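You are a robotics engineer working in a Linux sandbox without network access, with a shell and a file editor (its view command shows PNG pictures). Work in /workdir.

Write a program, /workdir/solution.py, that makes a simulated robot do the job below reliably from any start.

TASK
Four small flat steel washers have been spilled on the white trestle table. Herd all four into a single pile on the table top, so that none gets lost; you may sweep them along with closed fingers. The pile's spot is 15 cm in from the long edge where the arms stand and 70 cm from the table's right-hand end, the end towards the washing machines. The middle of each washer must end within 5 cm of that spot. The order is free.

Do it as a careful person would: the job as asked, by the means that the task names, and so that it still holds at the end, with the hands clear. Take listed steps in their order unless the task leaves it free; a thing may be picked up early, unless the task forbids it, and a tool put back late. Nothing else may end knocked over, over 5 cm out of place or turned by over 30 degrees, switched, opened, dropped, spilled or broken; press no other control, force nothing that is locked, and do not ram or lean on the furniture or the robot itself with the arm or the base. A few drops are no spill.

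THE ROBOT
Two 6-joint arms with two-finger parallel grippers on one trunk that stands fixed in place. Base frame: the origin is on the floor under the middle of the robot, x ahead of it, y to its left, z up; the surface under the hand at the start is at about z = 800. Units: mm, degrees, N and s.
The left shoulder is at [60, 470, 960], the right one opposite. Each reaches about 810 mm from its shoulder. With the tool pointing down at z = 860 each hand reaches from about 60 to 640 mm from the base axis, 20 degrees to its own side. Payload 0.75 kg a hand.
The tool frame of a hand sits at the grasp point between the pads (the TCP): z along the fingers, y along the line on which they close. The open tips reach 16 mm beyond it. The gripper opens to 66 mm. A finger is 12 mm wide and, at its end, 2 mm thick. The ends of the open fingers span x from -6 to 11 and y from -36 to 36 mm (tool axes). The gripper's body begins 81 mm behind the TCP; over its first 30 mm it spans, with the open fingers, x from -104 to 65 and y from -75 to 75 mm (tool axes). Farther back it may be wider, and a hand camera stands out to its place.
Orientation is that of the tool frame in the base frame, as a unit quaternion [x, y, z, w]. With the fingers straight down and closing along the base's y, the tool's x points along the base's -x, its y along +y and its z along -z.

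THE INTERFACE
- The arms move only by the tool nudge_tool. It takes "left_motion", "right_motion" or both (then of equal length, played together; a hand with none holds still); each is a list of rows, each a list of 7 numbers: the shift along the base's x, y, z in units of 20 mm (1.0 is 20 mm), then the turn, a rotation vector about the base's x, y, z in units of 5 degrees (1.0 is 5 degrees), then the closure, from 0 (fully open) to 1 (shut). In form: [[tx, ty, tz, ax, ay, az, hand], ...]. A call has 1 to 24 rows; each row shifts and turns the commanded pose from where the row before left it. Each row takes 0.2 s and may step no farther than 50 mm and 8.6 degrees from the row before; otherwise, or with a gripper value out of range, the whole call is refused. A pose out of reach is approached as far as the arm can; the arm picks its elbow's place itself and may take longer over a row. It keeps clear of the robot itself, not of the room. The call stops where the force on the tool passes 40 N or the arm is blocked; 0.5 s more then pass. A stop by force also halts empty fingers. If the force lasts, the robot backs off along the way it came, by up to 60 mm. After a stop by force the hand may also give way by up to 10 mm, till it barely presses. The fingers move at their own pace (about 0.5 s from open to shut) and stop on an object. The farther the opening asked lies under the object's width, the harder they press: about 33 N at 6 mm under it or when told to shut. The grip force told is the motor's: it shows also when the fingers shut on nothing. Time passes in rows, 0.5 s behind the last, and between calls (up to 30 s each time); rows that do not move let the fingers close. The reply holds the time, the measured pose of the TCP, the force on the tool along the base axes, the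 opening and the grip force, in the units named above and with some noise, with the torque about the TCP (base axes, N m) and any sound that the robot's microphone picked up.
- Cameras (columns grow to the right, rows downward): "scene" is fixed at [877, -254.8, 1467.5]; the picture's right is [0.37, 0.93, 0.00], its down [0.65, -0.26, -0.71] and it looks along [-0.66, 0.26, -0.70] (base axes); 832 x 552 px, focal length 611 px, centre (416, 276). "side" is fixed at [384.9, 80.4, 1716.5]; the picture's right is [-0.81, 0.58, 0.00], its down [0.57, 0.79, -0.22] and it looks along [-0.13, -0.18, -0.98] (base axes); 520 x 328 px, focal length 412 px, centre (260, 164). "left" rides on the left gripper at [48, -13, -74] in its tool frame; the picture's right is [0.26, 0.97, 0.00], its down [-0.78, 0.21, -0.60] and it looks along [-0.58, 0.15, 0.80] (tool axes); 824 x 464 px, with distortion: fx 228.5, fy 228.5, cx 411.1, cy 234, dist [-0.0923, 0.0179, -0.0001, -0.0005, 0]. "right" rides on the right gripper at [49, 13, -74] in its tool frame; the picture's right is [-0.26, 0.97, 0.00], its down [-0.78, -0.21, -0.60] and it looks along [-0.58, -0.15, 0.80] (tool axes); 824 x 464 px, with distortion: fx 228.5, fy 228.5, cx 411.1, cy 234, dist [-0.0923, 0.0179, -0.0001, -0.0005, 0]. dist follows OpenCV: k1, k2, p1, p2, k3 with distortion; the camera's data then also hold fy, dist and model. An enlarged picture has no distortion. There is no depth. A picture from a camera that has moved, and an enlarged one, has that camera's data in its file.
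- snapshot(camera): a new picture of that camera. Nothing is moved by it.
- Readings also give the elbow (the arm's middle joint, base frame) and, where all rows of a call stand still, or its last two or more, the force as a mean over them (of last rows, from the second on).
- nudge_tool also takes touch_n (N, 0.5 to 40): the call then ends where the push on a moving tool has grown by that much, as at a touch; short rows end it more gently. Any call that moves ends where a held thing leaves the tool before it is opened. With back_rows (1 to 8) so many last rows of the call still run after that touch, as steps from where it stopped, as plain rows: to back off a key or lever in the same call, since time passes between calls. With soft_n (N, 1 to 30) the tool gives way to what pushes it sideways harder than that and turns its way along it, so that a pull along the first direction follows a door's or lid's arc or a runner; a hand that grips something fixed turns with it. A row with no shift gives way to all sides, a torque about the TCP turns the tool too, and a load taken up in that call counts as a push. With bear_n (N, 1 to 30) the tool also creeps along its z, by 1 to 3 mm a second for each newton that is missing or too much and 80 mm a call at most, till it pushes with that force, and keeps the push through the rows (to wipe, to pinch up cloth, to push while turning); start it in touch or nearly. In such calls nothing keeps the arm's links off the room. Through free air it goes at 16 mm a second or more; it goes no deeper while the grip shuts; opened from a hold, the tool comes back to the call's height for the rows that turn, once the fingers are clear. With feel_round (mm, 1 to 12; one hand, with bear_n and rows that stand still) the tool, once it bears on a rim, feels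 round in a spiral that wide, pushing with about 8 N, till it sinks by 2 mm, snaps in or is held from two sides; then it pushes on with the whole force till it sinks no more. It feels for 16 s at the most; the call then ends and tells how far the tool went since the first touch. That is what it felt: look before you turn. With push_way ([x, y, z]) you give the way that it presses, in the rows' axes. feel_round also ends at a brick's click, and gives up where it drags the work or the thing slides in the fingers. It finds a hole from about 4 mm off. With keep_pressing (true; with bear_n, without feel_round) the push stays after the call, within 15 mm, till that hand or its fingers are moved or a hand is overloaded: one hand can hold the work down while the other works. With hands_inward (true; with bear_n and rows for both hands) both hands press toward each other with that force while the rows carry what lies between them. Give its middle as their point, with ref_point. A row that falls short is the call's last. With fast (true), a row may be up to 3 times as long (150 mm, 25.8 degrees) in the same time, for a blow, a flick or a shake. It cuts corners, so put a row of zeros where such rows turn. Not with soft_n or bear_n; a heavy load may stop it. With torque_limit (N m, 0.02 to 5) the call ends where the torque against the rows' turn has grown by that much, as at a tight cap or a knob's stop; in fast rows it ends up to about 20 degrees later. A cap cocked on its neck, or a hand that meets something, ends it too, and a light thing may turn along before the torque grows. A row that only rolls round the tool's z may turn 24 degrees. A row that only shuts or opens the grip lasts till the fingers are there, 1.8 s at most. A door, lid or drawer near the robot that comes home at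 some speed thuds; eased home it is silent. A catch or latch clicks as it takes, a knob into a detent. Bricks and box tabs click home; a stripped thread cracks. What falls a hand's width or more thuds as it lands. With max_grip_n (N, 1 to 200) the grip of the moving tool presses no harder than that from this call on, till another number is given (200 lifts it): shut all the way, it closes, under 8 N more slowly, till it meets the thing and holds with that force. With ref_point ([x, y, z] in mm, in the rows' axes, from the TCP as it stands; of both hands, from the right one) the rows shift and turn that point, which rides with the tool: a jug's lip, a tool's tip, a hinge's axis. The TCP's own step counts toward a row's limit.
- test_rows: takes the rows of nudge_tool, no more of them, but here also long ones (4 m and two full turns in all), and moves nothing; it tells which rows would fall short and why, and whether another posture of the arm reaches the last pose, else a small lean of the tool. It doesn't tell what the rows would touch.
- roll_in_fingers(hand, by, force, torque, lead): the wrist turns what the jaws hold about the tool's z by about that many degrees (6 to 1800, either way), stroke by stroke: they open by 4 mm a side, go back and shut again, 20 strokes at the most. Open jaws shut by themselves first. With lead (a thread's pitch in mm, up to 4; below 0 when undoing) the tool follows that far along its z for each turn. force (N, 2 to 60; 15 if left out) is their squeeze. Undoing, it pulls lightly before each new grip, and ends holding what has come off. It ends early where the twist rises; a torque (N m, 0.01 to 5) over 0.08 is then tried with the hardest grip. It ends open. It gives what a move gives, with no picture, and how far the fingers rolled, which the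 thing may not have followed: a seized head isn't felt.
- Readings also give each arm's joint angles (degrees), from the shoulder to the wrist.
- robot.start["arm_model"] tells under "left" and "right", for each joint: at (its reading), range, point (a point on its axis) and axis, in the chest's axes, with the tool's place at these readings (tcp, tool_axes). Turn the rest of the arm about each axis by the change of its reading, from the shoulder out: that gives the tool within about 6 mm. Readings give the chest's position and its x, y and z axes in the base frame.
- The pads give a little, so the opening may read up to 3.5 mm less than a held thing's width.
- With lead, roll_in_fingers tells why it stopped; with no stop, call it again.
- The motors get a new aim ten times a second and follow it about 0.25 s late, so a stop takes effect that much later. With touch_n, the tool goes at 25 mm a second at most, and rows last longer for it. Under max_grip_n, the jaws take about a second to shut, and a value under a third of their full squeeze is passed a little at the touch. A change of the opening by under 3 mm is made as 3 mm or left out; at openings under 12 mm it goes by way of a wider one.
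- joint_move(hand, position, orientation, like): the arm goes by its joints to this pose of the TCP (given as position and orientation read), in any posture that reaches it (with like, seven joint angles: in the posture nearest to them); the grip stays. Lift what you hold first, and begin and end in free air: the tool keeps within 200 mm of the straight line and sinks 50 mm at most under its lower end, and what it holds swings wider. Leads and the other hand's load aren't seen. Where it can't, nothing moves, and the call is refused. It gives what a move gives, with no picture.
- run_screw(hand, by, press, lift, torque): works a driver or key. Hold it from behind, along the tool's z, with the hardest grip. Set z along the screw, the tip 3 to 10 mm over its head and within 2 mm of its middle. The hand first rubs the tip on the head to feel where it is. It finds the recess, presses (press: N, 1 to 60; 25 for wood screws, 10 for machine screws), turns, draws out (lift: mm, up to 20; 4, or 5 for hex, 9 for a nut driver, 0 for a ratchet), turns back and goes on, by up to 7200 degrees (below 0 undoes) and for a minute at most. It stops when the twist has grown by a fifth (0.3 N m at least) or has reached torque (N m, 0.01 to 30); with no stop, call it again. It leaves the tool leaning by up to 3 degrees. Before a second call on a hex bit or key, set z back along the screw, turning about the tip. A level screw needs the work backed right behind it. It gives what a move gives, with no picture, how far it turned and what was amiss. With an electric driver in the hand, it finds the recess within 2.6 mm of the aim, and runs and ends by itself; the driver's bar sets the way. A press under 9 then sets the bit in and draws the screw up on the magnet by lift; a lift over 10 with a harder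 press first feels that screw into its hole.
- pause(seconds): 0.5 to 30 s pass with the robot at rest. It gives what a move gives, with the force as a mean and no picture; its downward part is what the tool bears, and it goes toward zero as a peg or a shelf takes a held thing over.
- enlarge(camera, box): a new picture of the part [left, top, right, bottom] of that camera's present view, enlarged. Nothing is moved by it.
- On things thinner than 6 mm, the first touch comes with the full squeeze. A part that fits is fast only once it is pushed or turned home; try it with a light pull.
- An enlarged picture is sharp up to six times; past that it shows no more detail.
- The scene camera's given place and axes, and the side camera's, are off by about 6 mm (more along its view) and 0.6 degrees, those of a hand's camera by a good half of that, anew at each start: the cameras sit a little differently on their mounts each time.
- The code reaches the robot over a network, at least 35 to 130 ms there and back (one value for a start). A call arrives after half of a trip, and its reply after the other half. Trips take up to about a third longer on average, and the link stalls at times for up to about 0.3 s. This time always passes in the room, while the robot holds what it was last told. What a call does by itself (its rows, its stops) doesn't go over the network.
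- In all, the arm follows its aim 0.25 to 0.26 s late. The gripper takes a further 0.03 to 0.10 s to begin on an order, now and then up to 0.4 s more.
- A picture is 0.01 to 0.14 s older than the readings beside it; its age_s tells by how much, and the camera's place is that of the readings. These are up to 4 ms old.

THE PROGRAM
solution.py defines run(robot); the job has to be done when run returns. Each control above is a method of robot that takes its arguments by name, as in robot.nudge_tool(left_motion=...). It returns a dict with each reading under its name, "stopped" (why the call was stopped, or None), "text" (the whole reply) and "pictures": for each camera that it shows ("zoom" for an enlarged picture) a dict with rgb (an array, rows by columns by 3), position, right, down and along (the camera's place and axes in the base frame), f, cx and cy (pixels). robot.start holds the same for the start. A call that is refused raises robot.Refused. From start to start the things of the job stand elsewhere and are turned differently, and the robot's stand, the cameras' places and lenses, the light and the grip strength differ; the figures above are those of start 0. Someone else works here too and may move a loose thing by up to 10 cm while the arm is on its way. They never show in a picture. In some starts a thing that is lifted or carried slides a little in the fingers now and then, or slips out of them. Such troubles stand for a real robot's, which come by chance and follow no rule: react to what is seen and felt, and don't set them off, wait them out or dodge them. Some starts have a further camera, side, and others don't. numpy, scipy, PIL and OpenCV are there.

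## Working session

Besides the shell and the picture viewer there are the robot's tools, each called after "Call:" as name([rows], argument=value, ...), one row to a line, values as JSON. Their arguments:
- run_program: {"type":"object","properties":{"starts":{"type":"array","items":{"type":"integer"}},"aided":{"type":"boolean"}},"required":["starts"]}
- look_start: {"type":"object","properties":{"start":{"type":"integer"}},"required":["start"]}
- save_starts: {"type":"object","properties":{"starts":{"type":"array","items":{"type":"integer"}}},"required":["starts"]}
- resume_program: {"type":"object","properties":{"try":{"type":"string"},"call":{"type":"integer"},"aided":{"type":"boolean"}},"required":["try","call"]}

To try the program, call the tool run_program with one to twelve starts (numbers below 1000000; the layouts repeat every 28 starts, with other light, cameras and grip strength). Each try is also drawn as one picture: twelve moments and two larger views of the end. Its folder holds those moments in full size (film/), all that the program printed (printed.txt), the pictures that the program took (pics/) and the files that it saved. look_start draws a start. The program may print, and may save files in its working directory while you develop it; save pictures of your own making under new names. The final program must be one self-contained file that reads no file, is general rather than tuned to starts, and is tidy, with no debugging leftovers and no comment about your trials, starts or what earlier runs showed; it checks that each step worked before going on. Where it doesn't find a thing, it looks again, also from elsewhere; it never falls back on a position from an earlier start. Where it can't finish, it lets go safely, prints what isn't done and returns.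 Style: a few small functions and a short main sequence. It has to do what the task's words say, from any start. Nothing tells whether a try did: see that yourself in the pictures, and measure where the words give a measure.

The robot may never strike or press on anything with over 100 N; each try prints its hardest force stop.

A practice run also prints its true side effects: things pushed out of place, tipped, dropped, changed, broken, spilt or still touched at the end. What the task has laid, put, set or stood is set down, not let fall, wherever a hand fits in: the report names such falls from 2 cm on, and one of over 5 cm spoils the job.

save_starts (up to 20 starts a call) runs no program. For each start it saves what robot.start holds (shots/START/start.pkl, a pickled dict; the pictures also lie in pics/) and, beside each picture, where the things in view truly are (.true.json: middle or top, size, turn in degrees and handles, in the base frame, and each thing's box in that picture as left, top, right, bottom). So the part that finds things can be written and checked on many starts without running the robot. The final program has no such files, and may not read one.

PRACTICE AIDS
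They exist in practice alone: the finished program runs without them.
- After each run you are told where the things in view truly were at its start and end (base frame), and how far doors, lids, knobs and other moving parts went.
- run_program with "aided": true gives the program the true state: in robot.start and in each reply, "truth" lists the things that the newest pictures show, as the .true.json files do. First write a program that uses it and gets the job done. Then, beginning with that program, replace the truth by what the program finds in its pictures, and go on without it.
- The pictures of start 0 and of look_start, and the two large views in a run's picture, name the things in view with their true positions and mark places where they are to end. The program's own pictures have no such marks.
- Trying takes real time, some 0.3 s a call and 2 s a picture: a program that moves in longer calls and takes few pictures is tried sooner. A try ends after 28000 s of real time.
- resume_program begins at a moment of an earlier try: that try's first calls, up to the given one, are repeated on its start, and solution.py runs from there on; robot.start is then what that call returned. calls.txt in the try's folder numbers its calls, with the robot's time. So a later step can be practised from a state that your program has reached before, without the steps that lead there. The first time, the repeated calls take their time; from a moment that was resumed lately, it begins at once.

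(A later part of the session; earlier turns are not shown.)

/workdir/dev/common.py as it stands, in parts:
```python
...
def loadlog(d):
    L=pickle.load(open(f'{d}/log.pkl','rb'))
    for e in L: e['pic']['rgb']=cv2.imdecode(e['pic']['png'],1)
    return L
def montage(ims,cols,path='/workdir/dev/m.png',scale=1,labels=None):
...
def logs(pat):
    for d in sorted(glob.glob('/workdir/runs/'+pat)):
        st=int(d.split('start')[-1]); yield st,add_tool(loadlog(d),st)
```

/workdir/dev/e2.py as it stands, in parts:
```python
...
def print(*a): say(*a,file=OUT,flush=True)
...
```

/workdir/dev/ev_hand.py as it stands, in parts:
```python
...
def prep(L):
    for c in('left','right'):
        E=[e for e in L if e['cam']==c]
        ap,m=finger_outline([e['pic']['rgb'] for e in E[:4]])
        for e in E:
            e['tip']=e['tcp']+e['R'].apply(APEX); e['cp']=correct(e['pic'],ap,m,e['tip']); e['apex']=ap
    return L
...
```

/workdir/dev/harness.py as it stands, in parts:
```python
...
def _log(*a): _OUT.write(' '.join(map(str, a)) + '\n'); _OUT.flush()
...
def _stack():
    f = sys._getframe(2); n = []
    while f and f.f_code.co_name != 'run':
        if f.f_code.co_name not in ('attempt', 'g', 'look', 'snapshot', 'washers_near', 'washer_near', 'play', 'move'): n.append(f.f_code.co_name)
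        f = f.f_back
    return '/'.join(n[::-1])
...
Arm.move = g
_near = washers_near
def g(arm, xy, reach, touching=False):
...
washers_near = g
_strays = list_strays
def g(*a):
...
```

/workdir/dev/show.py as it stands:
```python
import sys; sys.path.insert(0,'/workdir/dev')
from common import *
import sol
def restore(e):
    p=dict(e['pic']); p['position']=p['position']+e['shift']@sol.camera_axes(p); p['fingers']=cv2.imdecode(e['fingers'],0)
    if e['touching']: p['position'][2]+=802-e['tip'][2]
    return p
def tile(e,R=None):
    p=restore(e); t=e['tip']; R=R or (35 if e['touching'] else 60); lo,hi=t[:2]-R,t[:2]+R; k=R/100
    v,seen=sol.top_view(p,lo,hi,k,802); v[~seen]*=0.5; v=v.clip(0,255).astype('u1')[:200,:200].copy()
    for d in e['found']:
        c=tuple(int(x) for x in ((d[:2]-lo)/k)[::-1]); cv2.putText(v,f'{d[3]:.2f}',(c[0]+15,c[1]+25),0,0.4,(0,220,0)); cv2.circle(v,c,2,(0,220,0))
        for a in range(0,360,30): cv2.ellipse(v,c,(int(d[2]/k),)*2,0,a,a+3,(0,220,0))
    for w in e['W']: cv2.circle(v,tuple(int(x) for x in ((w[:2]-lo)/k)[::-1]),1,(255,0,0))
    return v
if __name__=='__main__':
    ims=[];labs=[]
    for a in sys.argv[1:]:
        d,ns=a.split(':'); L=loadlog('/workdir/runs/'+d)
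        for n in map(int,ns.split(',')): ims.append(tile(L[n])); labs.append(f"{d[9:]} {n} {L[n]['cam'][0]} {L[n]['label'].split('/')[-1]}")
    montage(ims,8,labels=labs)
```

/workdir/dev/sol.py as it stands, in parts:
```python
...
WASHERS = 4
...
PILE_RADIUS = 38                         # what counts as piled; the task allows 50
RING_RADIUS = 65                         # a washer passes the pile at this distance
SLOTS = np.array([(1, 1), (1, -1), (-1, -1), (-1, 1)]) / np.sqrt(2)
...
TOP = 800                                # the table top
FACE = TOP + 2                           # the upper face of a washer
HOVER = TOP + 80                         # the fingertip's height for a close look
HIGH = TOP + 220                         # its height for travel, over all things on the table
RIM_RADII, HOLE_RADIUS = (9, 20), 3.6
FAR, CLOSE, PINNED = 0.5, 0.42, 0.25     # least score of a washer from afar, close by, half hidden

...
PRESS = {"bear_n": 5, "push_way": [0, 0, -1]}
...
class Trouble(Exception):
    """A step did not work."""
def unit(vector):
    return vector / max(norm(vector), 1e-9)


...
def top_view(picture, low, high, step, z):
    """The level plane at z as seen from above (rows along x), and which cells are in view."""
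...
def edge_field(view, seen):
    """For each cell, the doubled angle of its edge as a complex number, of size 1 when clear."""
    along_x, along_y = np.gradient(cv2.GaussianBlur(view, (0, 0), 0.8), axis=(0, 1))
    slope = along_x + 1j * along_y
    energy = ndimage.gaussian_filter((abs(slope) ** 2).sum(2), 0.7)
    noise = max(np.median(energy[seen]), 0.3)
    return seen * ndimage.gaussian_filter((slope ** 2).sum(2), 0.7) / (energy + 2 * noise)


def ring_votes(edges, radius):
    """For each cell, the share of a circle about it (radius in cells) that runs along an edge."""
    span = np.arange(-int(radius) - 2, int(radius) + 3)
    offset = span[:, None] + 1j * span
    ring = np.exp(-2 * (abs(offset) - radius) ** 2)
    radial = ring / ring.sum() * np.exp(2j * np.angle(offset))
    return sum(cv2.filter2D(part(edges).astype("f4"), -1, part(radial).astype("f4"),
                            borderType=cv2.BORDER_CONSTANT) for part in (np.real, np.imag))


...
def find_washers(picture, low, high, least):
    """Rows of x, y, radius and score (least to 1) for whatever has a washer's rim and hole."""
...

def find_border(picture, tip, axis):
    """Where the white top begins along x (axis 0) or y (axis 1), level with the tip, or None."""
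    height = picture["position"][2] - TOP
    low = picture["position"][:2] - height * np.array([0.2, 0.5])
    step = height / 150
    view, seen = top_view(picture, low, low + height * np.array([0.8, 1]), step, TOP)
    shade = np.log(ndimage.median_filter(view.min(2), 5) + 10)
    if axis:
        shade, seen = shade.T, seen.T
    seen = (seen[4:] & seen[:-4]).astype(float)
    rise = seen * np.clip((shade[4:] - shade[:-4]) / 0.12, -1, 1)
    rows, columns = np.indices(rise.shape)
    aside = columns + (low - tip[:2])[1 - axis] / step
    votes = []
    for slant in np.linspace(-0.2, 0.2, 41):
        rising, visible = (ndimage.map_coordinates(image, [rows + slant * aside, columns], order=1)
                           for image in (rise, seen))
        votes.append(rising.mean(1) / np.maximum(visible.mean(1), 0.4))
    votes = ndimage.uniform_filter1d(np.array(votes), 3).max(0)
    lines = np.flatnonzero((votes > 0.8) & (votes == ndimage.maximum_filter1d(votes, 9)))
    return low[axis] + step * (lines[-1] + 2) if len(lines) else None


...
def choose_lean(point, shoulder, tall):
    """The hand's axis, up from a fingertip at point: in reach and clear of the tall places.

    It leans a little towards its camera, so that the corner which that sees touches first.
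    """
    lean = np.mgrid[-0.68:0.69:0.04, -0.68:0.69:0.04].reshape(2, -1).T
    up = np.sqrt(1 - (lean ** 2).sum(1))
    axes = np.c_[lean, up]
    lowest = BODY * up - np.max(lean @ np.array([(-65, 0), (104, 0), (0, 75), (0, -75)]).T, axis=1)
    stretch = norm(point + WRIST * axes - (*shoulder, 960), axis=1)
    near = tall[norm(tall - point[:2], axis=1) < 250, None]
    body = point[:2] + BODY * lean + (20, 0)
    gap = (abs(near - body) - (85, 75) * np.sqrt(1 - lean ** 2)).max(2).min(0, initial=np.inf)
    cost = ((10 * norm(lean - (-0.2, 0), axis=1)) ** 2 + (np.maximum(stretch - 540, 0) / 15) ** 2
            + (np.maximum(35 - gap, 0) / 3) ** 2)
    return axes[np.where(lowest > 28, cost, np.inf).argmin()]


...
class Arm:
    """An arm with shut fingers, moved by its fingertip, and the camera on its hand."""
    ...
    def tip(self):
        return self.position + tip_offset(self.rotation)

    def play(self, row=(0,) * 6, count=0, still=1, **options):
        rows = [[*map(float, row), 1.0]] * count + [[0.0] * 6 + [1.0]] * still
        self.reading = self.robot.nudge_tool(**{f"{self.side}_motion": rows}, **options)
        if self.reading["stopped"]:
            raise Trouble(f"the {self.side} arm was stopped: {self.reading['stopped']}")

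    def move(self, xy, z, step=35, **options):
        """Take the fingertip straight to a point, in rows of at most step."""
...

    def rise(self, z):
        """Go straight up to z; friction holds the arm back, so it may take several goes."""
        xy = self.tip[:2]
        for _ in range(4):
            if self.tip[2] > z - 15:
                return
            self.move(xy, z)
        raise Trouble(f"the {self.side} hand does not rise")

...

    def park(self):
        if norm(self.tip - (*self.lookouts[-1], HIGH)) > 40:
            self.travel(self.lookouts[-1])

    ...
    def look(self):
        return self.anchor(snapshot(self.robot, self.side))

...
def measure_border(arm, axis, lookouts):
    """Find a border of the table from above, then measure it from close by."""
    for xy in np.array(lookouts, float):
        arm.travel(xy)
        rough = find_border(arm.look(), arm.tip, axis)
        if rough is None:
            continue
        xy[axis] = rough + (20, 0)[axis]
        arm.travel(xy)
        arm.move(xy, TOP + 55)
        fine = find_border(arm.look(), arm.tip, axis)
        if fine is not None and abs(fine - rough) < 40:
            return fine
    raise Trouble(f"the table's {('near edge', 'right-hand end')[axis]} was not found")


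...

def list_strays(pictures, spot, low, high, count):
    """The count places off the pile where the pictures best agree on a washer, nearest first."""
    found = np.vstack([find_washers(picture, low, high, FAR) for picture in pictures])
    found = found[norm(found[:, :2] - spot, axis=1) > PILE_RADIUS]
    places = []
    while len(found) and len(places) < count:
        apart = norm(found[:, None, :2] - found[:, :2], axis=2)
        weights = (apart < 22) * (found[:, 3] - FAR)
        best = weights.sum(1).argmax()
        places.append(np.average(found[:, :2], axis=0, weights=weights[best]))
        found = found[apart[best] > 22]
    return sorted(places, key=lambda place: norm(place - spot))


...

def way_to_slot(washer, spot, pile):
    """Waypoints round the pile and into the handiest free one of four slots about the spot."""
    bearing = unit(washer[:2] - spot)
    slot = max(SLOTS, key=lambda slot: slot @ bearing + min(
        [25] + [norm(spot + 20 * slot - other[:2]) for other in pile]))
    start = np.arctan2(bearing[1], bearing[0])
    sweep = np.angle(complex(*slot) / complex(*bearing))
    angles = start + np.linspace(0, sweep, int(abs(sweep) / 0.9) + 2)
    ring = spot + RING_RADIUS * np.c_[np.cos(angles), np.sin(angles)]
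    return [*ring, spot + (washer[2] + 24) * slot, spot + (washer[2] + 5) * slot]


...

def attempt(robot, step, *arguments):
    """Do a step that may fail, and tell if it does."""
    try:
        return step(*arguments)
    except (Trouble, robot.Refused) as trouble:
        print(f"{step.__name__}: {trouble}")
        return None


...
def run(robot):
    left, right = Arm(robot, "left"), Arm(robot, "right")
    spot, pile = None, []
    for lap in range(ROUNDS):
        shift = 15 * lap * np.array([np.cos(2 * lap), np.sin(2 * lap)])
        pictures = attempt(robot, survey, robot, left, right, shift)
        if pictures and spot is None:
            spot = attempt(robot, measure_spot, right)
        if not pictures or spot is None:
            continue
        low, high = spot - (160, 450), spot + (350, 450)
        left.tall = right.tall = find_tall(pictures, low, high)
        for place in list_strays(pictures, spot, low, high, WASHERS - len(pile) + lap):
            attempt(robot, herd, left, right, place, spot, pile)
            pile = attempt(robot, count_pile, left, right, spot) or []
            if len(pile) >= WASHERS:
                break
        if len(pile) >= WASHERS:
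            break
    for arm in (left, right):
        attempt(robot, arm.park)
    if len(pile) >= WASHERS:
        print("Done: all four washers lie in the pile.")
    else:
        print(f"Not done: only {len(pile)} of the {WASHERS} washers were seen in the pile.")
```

View /workdir/dev/m.png

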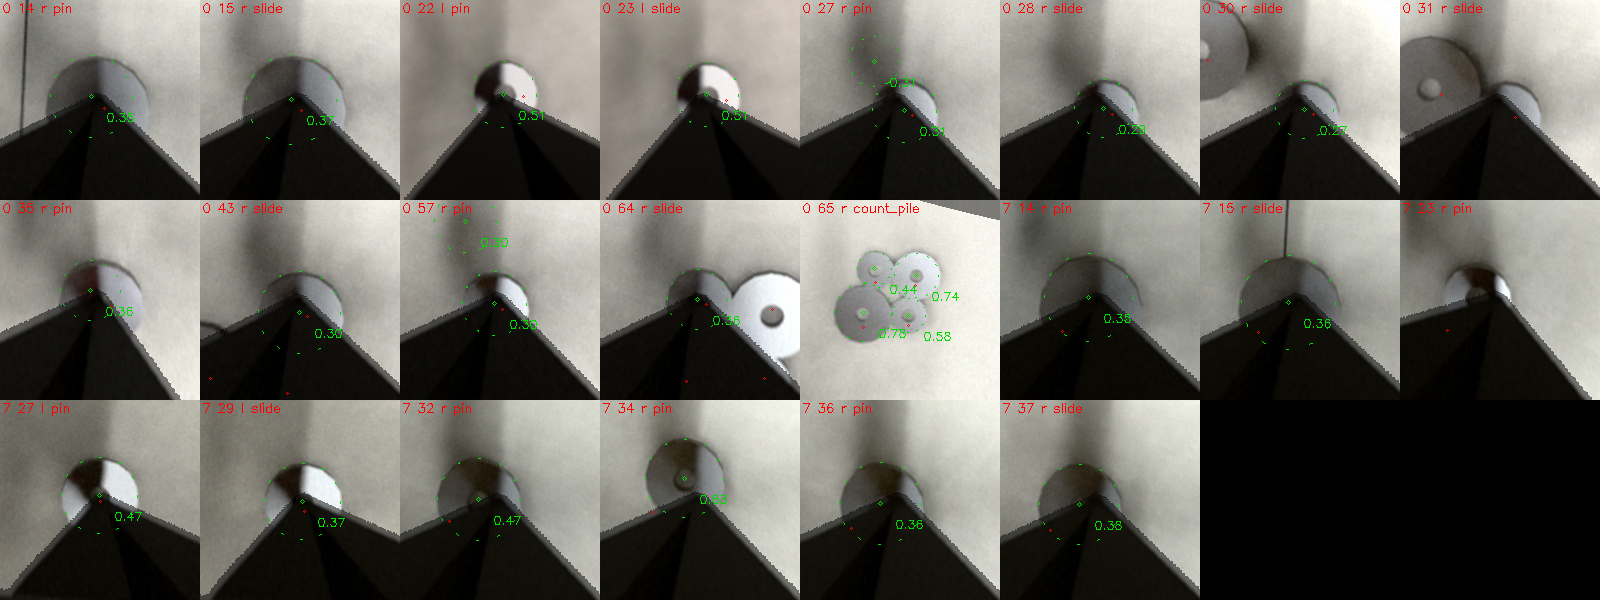

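```bash
cd /workdir; cat > /tmp/a.py <<'E'
import sys; sys.path.insert(0,'/workdir/dev')
from show import *
np.set_printoptions(precision=2,suppress=True,linewidth=200)
L=loadlog('runs/008_start7'); e=L[23]; p=restore(e); t=e['tip']
w=sol.lies_on_white; sol.lies_on_white=lambda *a:True
print(sol.find_washers(p,t[:2]-30,t[:2]+30,0.15)); sol.lies_on_white=w
L=loadlog('runs/008_start0'); ims=[]
cal={e['cam']:e for e in L if 'shift' in e}
for e in L[:8]:
    p=dict(e['pic'])
    if e['cam'] in cal: c=cal[e['cam']]; p=restore(dict(e,shift=c['shift'],fingers=c['fingers'],touching=False))
    lo,hi=np.array([186,-548]),np.array([696,352])
    D=sol.find_washers(p,lo,hi,0.42); print(e['cam'],p['position'],D.round(2).tolist())
    v,s=sol.top_view(p,lo,hi,1.7,802); v[~s]*=.3; ims.append(v)
montage(ims,3)
E
python3 /tmp/a.py
```

```text
[[248.83 136.36  11.8    0.37]]
left [ 180.9    93.5  1092.81] [[296.72, 55.82, 11.87, 0.9], [323.37, 42.5, 9.0, 0.52], [387.96, -249.68, 19.76, 0.88], [409.49, 306.99, 9.0, 0.49], [467.92, -192.27, 9.0, 0.44], [628.87, -157.41, 12.59, 0.72], [636.05, -127.68, 9.0, 0.69]]
left [ 364.84  179.92 1105.05] [[418.83, 306.41, 9.0, 0.48], [459.41, 98.15, 11.24, 0.94], [507.47, 342.72, 19.47, 0.43], [617.48, -69.53, 13.49, 0.95], [622.82, -153.9, 9.75, 0.67], [629.23, -126.13, 9.0, 0.43]]
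left [ 245.52  362.05 1099.64] [[430.43, 318.53, 9.0, 0.57], [473.44, 102.42, 11.2, 0.93], [636.05, -70.68, 12.67, 0.89], [639.2, -156.7, 11.94, 0.71], [646.54, -127.33, 9.0, 0.5]]
right [ 178.7  -101.4  1098.87] [[284.36, 73.54, 10.46, 0.5], [340.86, -227.81, 16.32, 0.95], [418.29, 320.48, 9.0, 0.53], [440.27, 102.84, 9.0, 0.48]]
right [ 367.88 -176.59 1098.89] [[446.56, 123.82, 11.2, 0.68], [579.46, -138.84, 9.0, 0.52], [584.69, -57.22, 13.4, 0.65]]
right [ 245.18 -366.79 1101.09] [[465.35, 142.47, 10.48, 0.82], [591.85, -136.88, 9.0, 0.49], [598.17, -50.44, 14.9, 0.77]]
scene [ 877.  -254.8 1467.5] [[195.62, -168.57, 9.0, 0.46], [274.3, 67.48, 10.22, 0.63], [348.61, -230.64, 18.18, 0.54], [433.42, 103.33, 10.22, 0.61], [579.42, -63.66, 13.9, 0.73], [581.17, -145.84, 9.0, 0.44]]
side [ 384.9   80.4 1716.5] [[219.0, -435.5, 19.5, 0.49], [285.0, 68.5, 11.1, 0.75], [357.0, -224.0, 17.4, 0.9], [433.5, -171.5, 9.0, 0.46], [439.5, 106.0, 11.1, 0.69], [583.5, -138.5, 10.05, 0.58], [583.5, -57.5, 14.25, 0.9], [612.0, -522.5, 9.0, 0.6], [640.5, -390.5, 13.2, 0.45]]
```

View /workdir/dev/m.png

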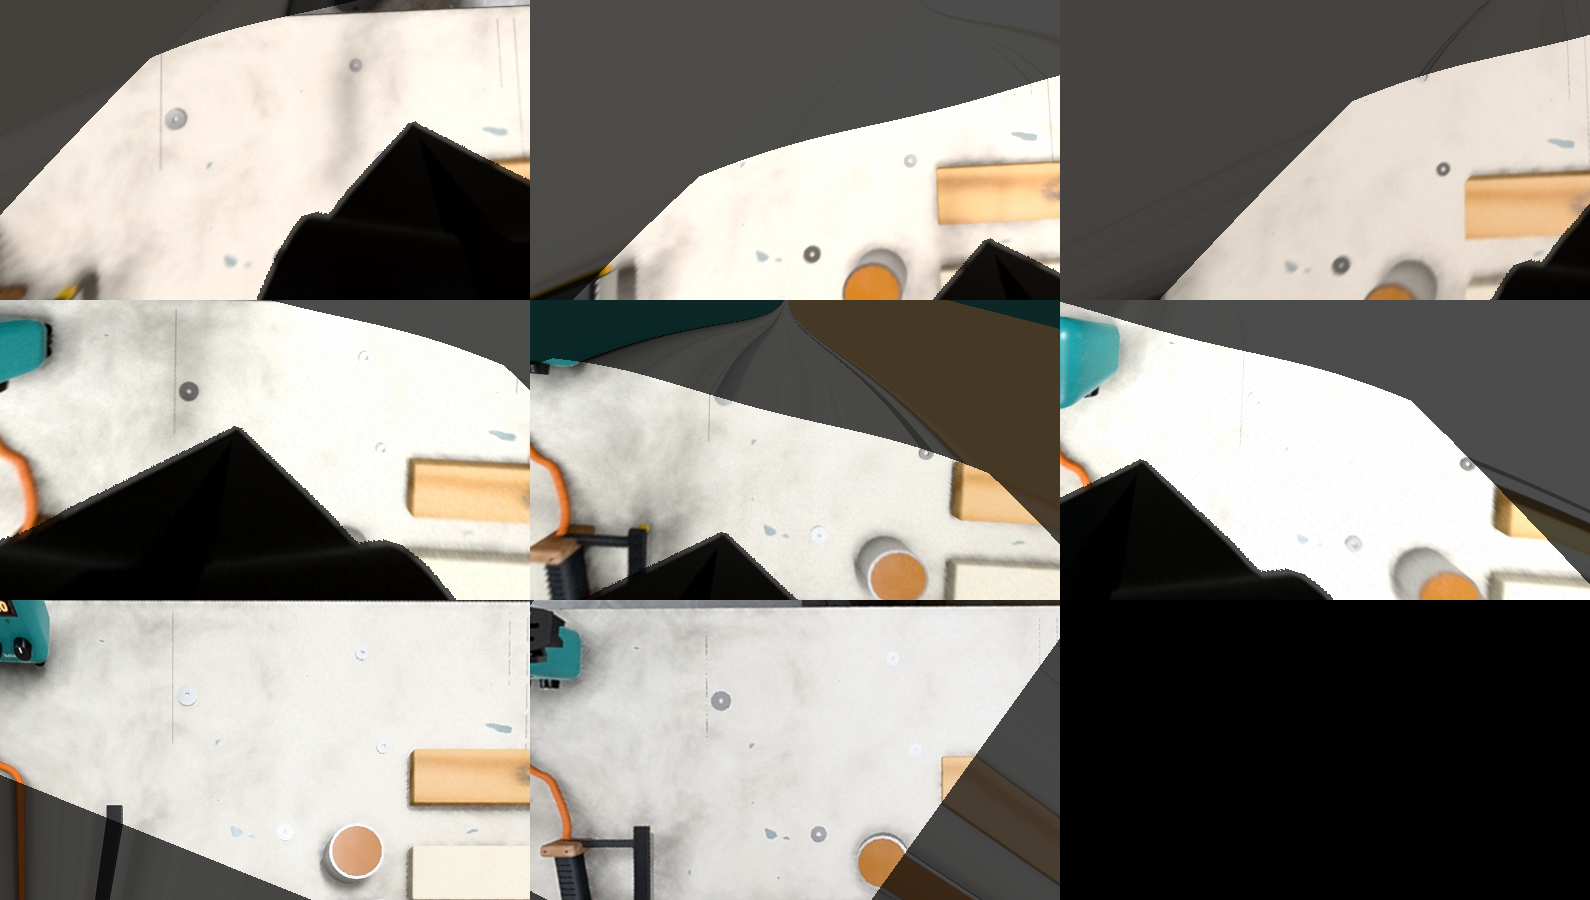

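```bash
cd /workdir; cat > /tmp/a.py <<'E'
import sys; sys.path.insert(0,'/workdir/dev')
from show import *; from ev_hand import prep
from scipy import ndimage
np.set_printoptions(precision=2,suppress=True,linewidth=200)
def votes(field,radius,order=2):
    span = np.arange(-int(radius) - 2, int(radius) + 3)
    offset = span[:, None] + 1j * span
    ring = np.exp(-2 * (abs(offset) - radius) ** 2)
    radial = ring / ring.sum() * np.exp(order*1j * np.angle(offset))
    return sum(cv2.filter2D(part(field).astype("f4"), -1, part(radial).astype("f4"),borderType=cv2.BORDER_CONSTANT) for part in (np.real, np.imag))
def smap(p,t,r,step=0.5,floor=0.45):
    lo=t[:2]-45; v,s=sol.top_view(p,lo,t[:2]+45,step,802); E=sol.edge_field(v,s)
    S=np.max([votes(E,k*r/step) for k in np.arange(.88,1.13,.03)],0)/np.maximum(votes(s*1.,r/step,0),floor)
    xy=lo+step*np.moveaxis(np.indices(S.shape),0,-1)
    return S,xy
TP=[];FP=[]
for d in('008_start0','008_start7'):
    L=loadlog('runs/'+d)
    for n,e in enumerate(L):
        if not e.get('touching'): continue
        t=e['tip']; W=e['W']; w=W[np.linalg.norm(W[:,:2]-t[:2],axis=1).argmin()]
        S,xy=smap(restore(e),t,w[3]/2); D=np.linalg.norm(xy-t[:2],axis=2)
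        k=np.unravel_index(np.where(D<20,S,0).argmax(),S.shape); TP.append((int(d[9:]),n,w[3],S[k],*(xy[k]-t[:2]),*(xy[k]-w[:2])))
        far=(D<22)&(np.linalg.norm(xy-xy[k],axis=2)>12); k2=np.unravel_index(np.where(far,S,0).argmax(),S.shape); FP.append((int(d[9:]),n,w[3],S[k2],*(xy[k2]-t[:2])))
TP=np.array(TP);FP=np.array(FP); print(len(TP),np.percentile(TP[:,3],[0,5,25,50])); print(TP[TP[:,3].argsort()[:6]]); print(np.percentile(FP[:,3],[50,75,95,100])); print(FP[FP[:,3].argsort()[-6:]])
for st,L in logs('007*'):
    prep(L)
    for n,e in enumerate(L):
        if e['label'] in('down','dragged'):
            t=e['tip'];W=np.array(e['W']); d=np.linalg.norm(W[:,:2]-t[:2],axis=1); p=e['cp']; p['position']=p['position']+(0,0,802-t[2])
            if d.min()>22 or st in(10,58):
                S,xy=smap(p,t,11 if d.min()>22 else W[d.argmin(),3]/2); D=np.linalg.norm(xy-t[:2],axis=2); k=np.unravel_index(np.where(D<15,S,0).argmax(),S.shape); print(st,n,e['cam'],'neg' if d.min()>22 else 'pos',round(S[k],2),xy[k]-t[:2])
E
python3 /tmp/a.py
```

```text
92 [0.37 0.73 0.84 0.87]
[[  7.   170.    28.     0.37   0.   -16.   233.52 -30.42]
 [  7.   175.    28.     0.42   3.    -4.5  236.03 -22.48]
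 [  7.    79.    28.     0.42   0.    -3.5   -9.21 -12.72]
 [  0.    31.    22.     0.7    6.     1.5   -0.13  -3.88]
 [  7.    83.    22.     0.73   1.5   -3.   -11.04   9.66]
 [  7.    23.    22.     0.73  -0.5   -8.   -11.17  10.36]]
[0.28 0.33 0.41 0.84]
[[  0.    27.    22.     0.4  -14.5   -9.  ]
 [  0.    58.    22.     0.41 -18.5   -7.  ]
 [  0.    28.    22.     0.43 -14.    -9.  ]
 [  0.    14.    34.     0.44  -3.5  -13.  ]
 [  0.    64.    22.     0.44   1.    21.5 ]
 [  7.    79.    28.     0.84   4.5   21.5 ]]
10 14 right pos 0.86 [7.5 4. ]
10 15 right pos 0.8 [9.5 4.5]
10 20 left pos 0.78 [7.5 3.5]
10 21 left pos 0.7 [6.5 4.5]
10 26 left pos 0.91 [8.  3.5]
10 27 left pos 0.91 [8. 4.]
10 32 left pos 0.62 [7.5 2.5]
10 33 left pos 0.64 [9. 2.]
11 27 left neg 0.38 [7.5 0.5]
16 15 left neg 0.39 [ 8.5 -0. ]
5 32 left neg 0.48 [ 6.  -2.5]
5 33 left neg 0.44 [-10.    8.5]
58 14 right pos 0.93 [ 5.5 -4.5]
58 15 right pos 0.91 [ 6.5 -6.5]
58 20 left pos 0.66 [7. 0.]
58 21 left pos 0.6 [6. 2.]
58 26 left pos 0.77 [6.  3.5]
58 27 left pos 0.69 [7.  3.5]
58 32 left pos 0.9 [4. 4.]
58 33 left pos 0.79 [7.5 6.5]
6 33 left neg 0.32 [-2.5 10.5]
7 45 right neg 0.39 [6. 4.]
7 51 right neg 0.41 [6.5 4. ]
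```

```bash
cd /workdir; python3 - <<'E'
s=open('dev/sol.py').read()
def between(a,b,new):
    global s
    i=s.index(a); j=s.index(b,i); s=s[:i]+new+s[j:]
def rep(a,b):
    global s
    assert s.count(a)==1,(a,s.count(a)); s=s.replace(a,b)
rep("HIGH = TOP + 220 ","HIGH = TOP + 235 ")
rep("FAR, CLOSE, PINNED = 0.5, 0.42, 0.25     # least score of a washer from afar, close by, half hidden","FAR, CLOSE, PINNED = 0.5, 0.42, 0.55     # least score of a washer: from afar, close by, pinned")
between('def ring_votes','def find_border','''def ring_mean(field, radius, order=2):
    """About each cell, the share of a circle that runs along edges (order 0: lies in a mask)."""
    span = np.arange(-int(radius) - 2, int(radius) + 3)
    offset = span[:, None] + 1j * span
    ring = np.exp(-2 * (abs(offset) - radius) ** 2)
    kernel = ring / ring.sum() * np.exp(1j * order * np.angle(offset))
    return sum(cv2.filter2D(part(field).astype("f4"), -1, part(kernel).astype("f4"),
                            borderType=cv2.BORDER_CONSTANT) for part in (np.real, np.imag))


def find_washers(picture, low, high, least):
    """Rows of x, y, radius and score (least to 1) for whatever has a washer's rim and hole."""
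    step = np.clip(0.8 * (picture["position"][2] - TOP) / picture["f"], 0.5, 1.5)
    view, seen = top_view(picture, low, high, step, FACE)
    edges = edge_field(view, seen)
    radii = np.arange(*RIM_RADII, 0.7 * step)
    rims = np.array([ring_mean(edges, radius / step) for radius in radii])
    hole = ndimage.maximum_filter(ring_mean(edges, HOLE_RADIUS / step), 3)
    score = (2 * rims.max(0) + hole) / 3
    peaks = (score > least) & (score == ndimage.maximum_filter(score, 2 * int(12 / step) + 1))
    return np.c_[low + step * np.argwhere(peaks), radii[rims.argmax(0)][peaks], score[peaks]]


def find_pinned(picture, tip, radius):
    """The middle of the half hidden washer of this radius at the fingertip, or None."""
    step, low = 0.5, tip[:2] - 45
    view, seen = top_view(picture, low, low + 90, step, tip[2])
    edges = edge_field(view, seen)
    rim = np.max([ring_mean(edges, scale * radius / step)
                  for scale in np.linspace(0.88, 1.12, 9)], axis=0)
    score = rim / np.maximum(ring_mean(seen, radius / step, order=0), 0.45)
    cells = low + step * np.dstack(np.indices(score.shape))
    score[norm(cells - tip[:2], axis=2) > radius + 3] = 0
    return cells.reshape(-1, 2)[score.argmax()] if score.max() > PINNED else None


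def on_white(picture, found, low, high):
    """Those of the found washers that have the bare white table round them."""
    step = 2
    view, seen = top_view(picture, low, high, step, TOP)
    if not len(found):
        return found
    white = seen & (view.min(2) > 0.6 * np.percentile(view[seen].min(1), 75))
    cells = np.dstack(np.indices(seen.shape)) * step + low
    rings = [abs(norm(cells - (x, y), axis=2) - radius - 5) < step for x, y, radius, _ in found]
    return found[[white[ring].mean() > 0.5 for ring in rings]]


''')
rep("noise = max(np.median(energy[seen]), 0.3)","noise = np.median(np.append(energy[seen], 0)).clip(0.3)")
rep("near = tall[norm(tall - point[:2], axis=1) < 250, None]","near = tall[(norm(tall - point[:2], axis=1) < 250) & (point[2] < HIGH), None]")
between('    def rise(self','    def park','''    def settle(self, xy, z):
        """Move to a point and make up for what the joints' friction leaves undone."""
        for _ in range(4):
            self.move(xy, z)
            if norm(self.tip - (*xy[:2], z)) < 12:
                return
        raise Trouble(f"the {self.side} hand does not get to its place")

    def rise(self, z):
        if self.tip[2] < z - 15:
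            self.settle(self.tip[:2], z)

    def press(self):
        """Sink till the fingertip bears on something."""
        for _ in range(4):
            before = self.tip[2]
            self.play(still=6, **PRESS)
            if before - self.tip[2] < 2 and self.tip[2] < FACE + 12:
                return
        raise Trouble(f"the {self.side} fingertip does not get down to the table")

    def travel(self, xy):
        self.rise(HOVER)
        self.rise(HIGH)
        self.move(xy, HIGH)

''')
rep("xy[axis] = rough + (20, 0)[axis]","xy[axis] = rough + (28, 0)[axis]")
between('def list_strays','def way_to_slot','''def strike_off(found, place):
    """One picture's washers without the one that it shows for this place."""
    distance = norm(found[:, :2] - place[:2], axis=1)
    return found[distance > distance.min(initial=60)]


def list_strays(sightings, pile, count):
    """Up to count places off the pile where the pictures best agree on a washer."""
    for washer in pile:
        sightings = [strike_off(found, washer) for found in sightings]
    places = []
    while len(places) < count and any(map(len, sightings)):
        found = np.vstack(sightings)
        weights = (norm(found[:, None, :2] - found[:, :2], axis=2) < 22) * (found[:, 3] - FAR)
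        weights = weights[weights.sum(1).argmax()]
        if weights.sum() < 0.12:
            break
        places.append(np.average(found[:, :2], axis=0, weights=weights))
        sightings = [strike_off(found, places[-1]) for found in sightings]
    return places


def washers_near(arm, xy, reach):
    """The washers that the hand's camera shows within reach of xy, nearest first."""
    found = find_washers(arm.look(), xy - reach - 25, xy + reach + 25, CLOSE)
    distance = norm(found[:, :2] - xy, axis=1)
    return [found[i] for i in distance.argsort() if distance[i] < reach]


def sight(arm, place, spot, reach):
    """The middle and the radius of the washer nearest to place that is not well in the pile."""
    for washer in washers_near(arm, place, reach):
        if norm(washer[:2] - spot) > PILE_RADIUS - 8:
            return washer[:2], washer[2]
    raise Trouble(f"no washer is seen near {place.round()}")


def pin(arm, place, spot):
    """Press the fingertip on the washer near place; returns its middle and its radius."""
    arm.travel(place)
    arm.move(place, HOVER)
    middle, radius = sight(arm, place, spot, 80)
    lead = np.zeros(2)
    for _ in range(4):
        arm.move(middle + lead, TOP + 35)
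        middle, radius = sight(arm, middle, spot, 40)
        if norm(middle + lead - arm.tip[:2]) > 12:
            continue
        arm.move(middle + lead, TOP + 8, step=6)
        arm.press()
        pinned = find_pinned(arm.look(), arm.tip, radius)
        if pinned is not None:
            if norm(pinned - arm.tip[:2]) < radius - 4.5:
                return pinned, radius
            lead += 0.7 * (pinned - arm.tip[:2])
        arm.rise(HOVER)
    raise Trouble("the fingertip did not come down on the washer")


def slide(arm, middle, radius, waypoints):
    """Slide the pinned washer through the waypoints in short legs; returns where it ends."""
    for waypoint in waypoints:
        legs = int(norm(waypoint - middle) / 80) + 1
        for aim in np.linspace(middle, waypoint, legs + 1)[1:]:
            arm.move(arm.tip[:2] + aim - middle, arm.tip[2], step=10, **PRESS)
            middle = find_pinned(arm.look(), arm.tip, radius)
            if middle is None or norm(middle - arm.tip[:2]) > radius:
                raise Trouble("the washer got out from under the fingertip")
    arm.rise(HOVER)
    return middle


''')
between('def way_to_slot','def attempt','''def way_to_slot(middle, radius, spot, pile):
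    """Waypoints round the pile and into the handiest free one of four slots about the spot."""
    bearing = unit(middle - spot)
    slot = max(SLOTS, key=lambda slot: slot @ bearing + min(
        [25] + [norm(spot + 20 * slot - washer[:2]) for washer in pile]))
    sweep = np.angle(complex(*slot) / complex(*bearing))
    angles = np.angle(complex(*bearing)) + np.linspace(0, sweep, int(abs(sweep) / 0.9) + 2)
    ring = spot + RING_RADIUS * np.c_[np.cos(angles), np.sin(angles)]
    return [*ring, spot + (radius + 24) * slot, spot + (radius + 5) * slot]


def herd(left, right, place, spot, pile):
    """Bring the washer near place into the pile."""
    if norm(place - right.shoulder) > max(640, norm(place - left.shoulder)):
        right.park()
        middle, radius = pin(left, place, spot)
        bearing = unit(middle - spot)
        to_midline = -spot[1] / max(bearing[1], 0.3)
        place = slide(left, middle, radius, [spot + bearing * max(to_midline, RING_RADIUS)])
    left.park()
    middle, radius = pin(right, place, spot)
    slide(right, middle, radius, way_to_slot(middle, radius, spot, pile))


def count_pile(left, right, spot):
    """The washers in the pile, by a close look with the right hand."""
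    left.park()
    if norm(right.tip[:2] - spot) > RING_RADIUS:
        right.travel(spot)
    right.rise(HOVER)
    right.settle(spot + (8, 0), TOP + 60)
    return washers_near(right, spot, PILE_RADIUS)


''')
rep('''        for place in list_strays(pictures, spot, low, high, WASHERS - len(pile) + lap):
''','''        sightings = [on_white(picture, find_washers(picture, low, high, FAR), low, high)
                     for picture in pictures]
        strays = list_strays(sightings, pile, WASHERS - len(pile) + lap)
        for place in sorted(strays, key=lambda place: norm(place - spot)):
            if norm(right.tall - place, axis=1).min(initial=np.inf) < 8:
                continue
''')
open('dev/sol.py','w').write(s)
s=open('dev/harness.py').read()
between('_near = washers_near','_strays =','''_look = Arm.look
def g(arm):
    p = _look(arm); _LOG[-1].update(tip=arm.tip, found=[], shift=arm.camera_shift, fingers=cv2.imencode('.png', arm.fingers)[1], touching=False); return p
Arm.look = g
def _tell(f, xy, reach):
    W = _S['W']; e = _LOG[-1]; e['found'] = f
    _log(len(_LOG) - 1, e['label'], e['cam'], 'tip', e['tip'].round(1), 'found', [w.round(2).tolist() for w in f], 'true', W[norm(W[:, :2] - xy, axis=1) < reach + 25][:, [0, 1, 3]].tolist())
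_near = washers_near
def g(arm, xy, reach):
    f = _near(arm, xy, reach); _tell(f, xy, reach); return f
washers_near = g
_pinned = find_pinned
def g(p, tip, radius):
    f = _pinned(p, tip, radius); _LOG[-1].update(touching=True, radius=radius); _tell([] if f is None else [np.r_[f, radius, 0]], tip[:2], 0); return f
find_pinned = g
_tall = find_tall
def g(*a):
    f = _tall(*a); _LOG[-1]['tall'] = f; return f
find_tall = g
''')
rep("'washer_near',","'sight', 'settle',")
open('dev/harness.py','w').write(s)
E
cat dev/sol.py dev/harness.py > solution.py; python3 -c "import ast;ast.parse(open('solution.py').read())"; cat > /tmp/a.py <<'E'
import sys,time; sys.path.insert(0,'/workdir/dev')
from show import *
np.set_printoptions(precision=2,suppress=True,linewidth=200)
L=loadlog('runs/008_start0'); S=[];t=time.time()
cal={e['cam']:e for e in L if 'shift' in e}
for e in L[:8]:
    p=dict(e['pic'])
    if e['cam'] in cal: c=cal[e['cam']]; p=restore(dict(e,shift=c['shift'],fingers=c['fingers'],touching=False))
    lo,hi=np.array([186,-548]),np.array([696,352])
    S.append(sol.on_white(p,sol.find_washers(p,lo,hi,0.5),lo,hi))
print(sol.list_strays(S,[],8),time.time()-t)
E
python3 /tmp/a.py
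```

```text
[array([461.59, 101.29]), array([586.56, -56.98]), array([ 348.45, -226.24]), array([289.21,  61.81]), array([ 630.81, -156.17]), array([ 636.14, -127.68])] 5.380882024765015
```

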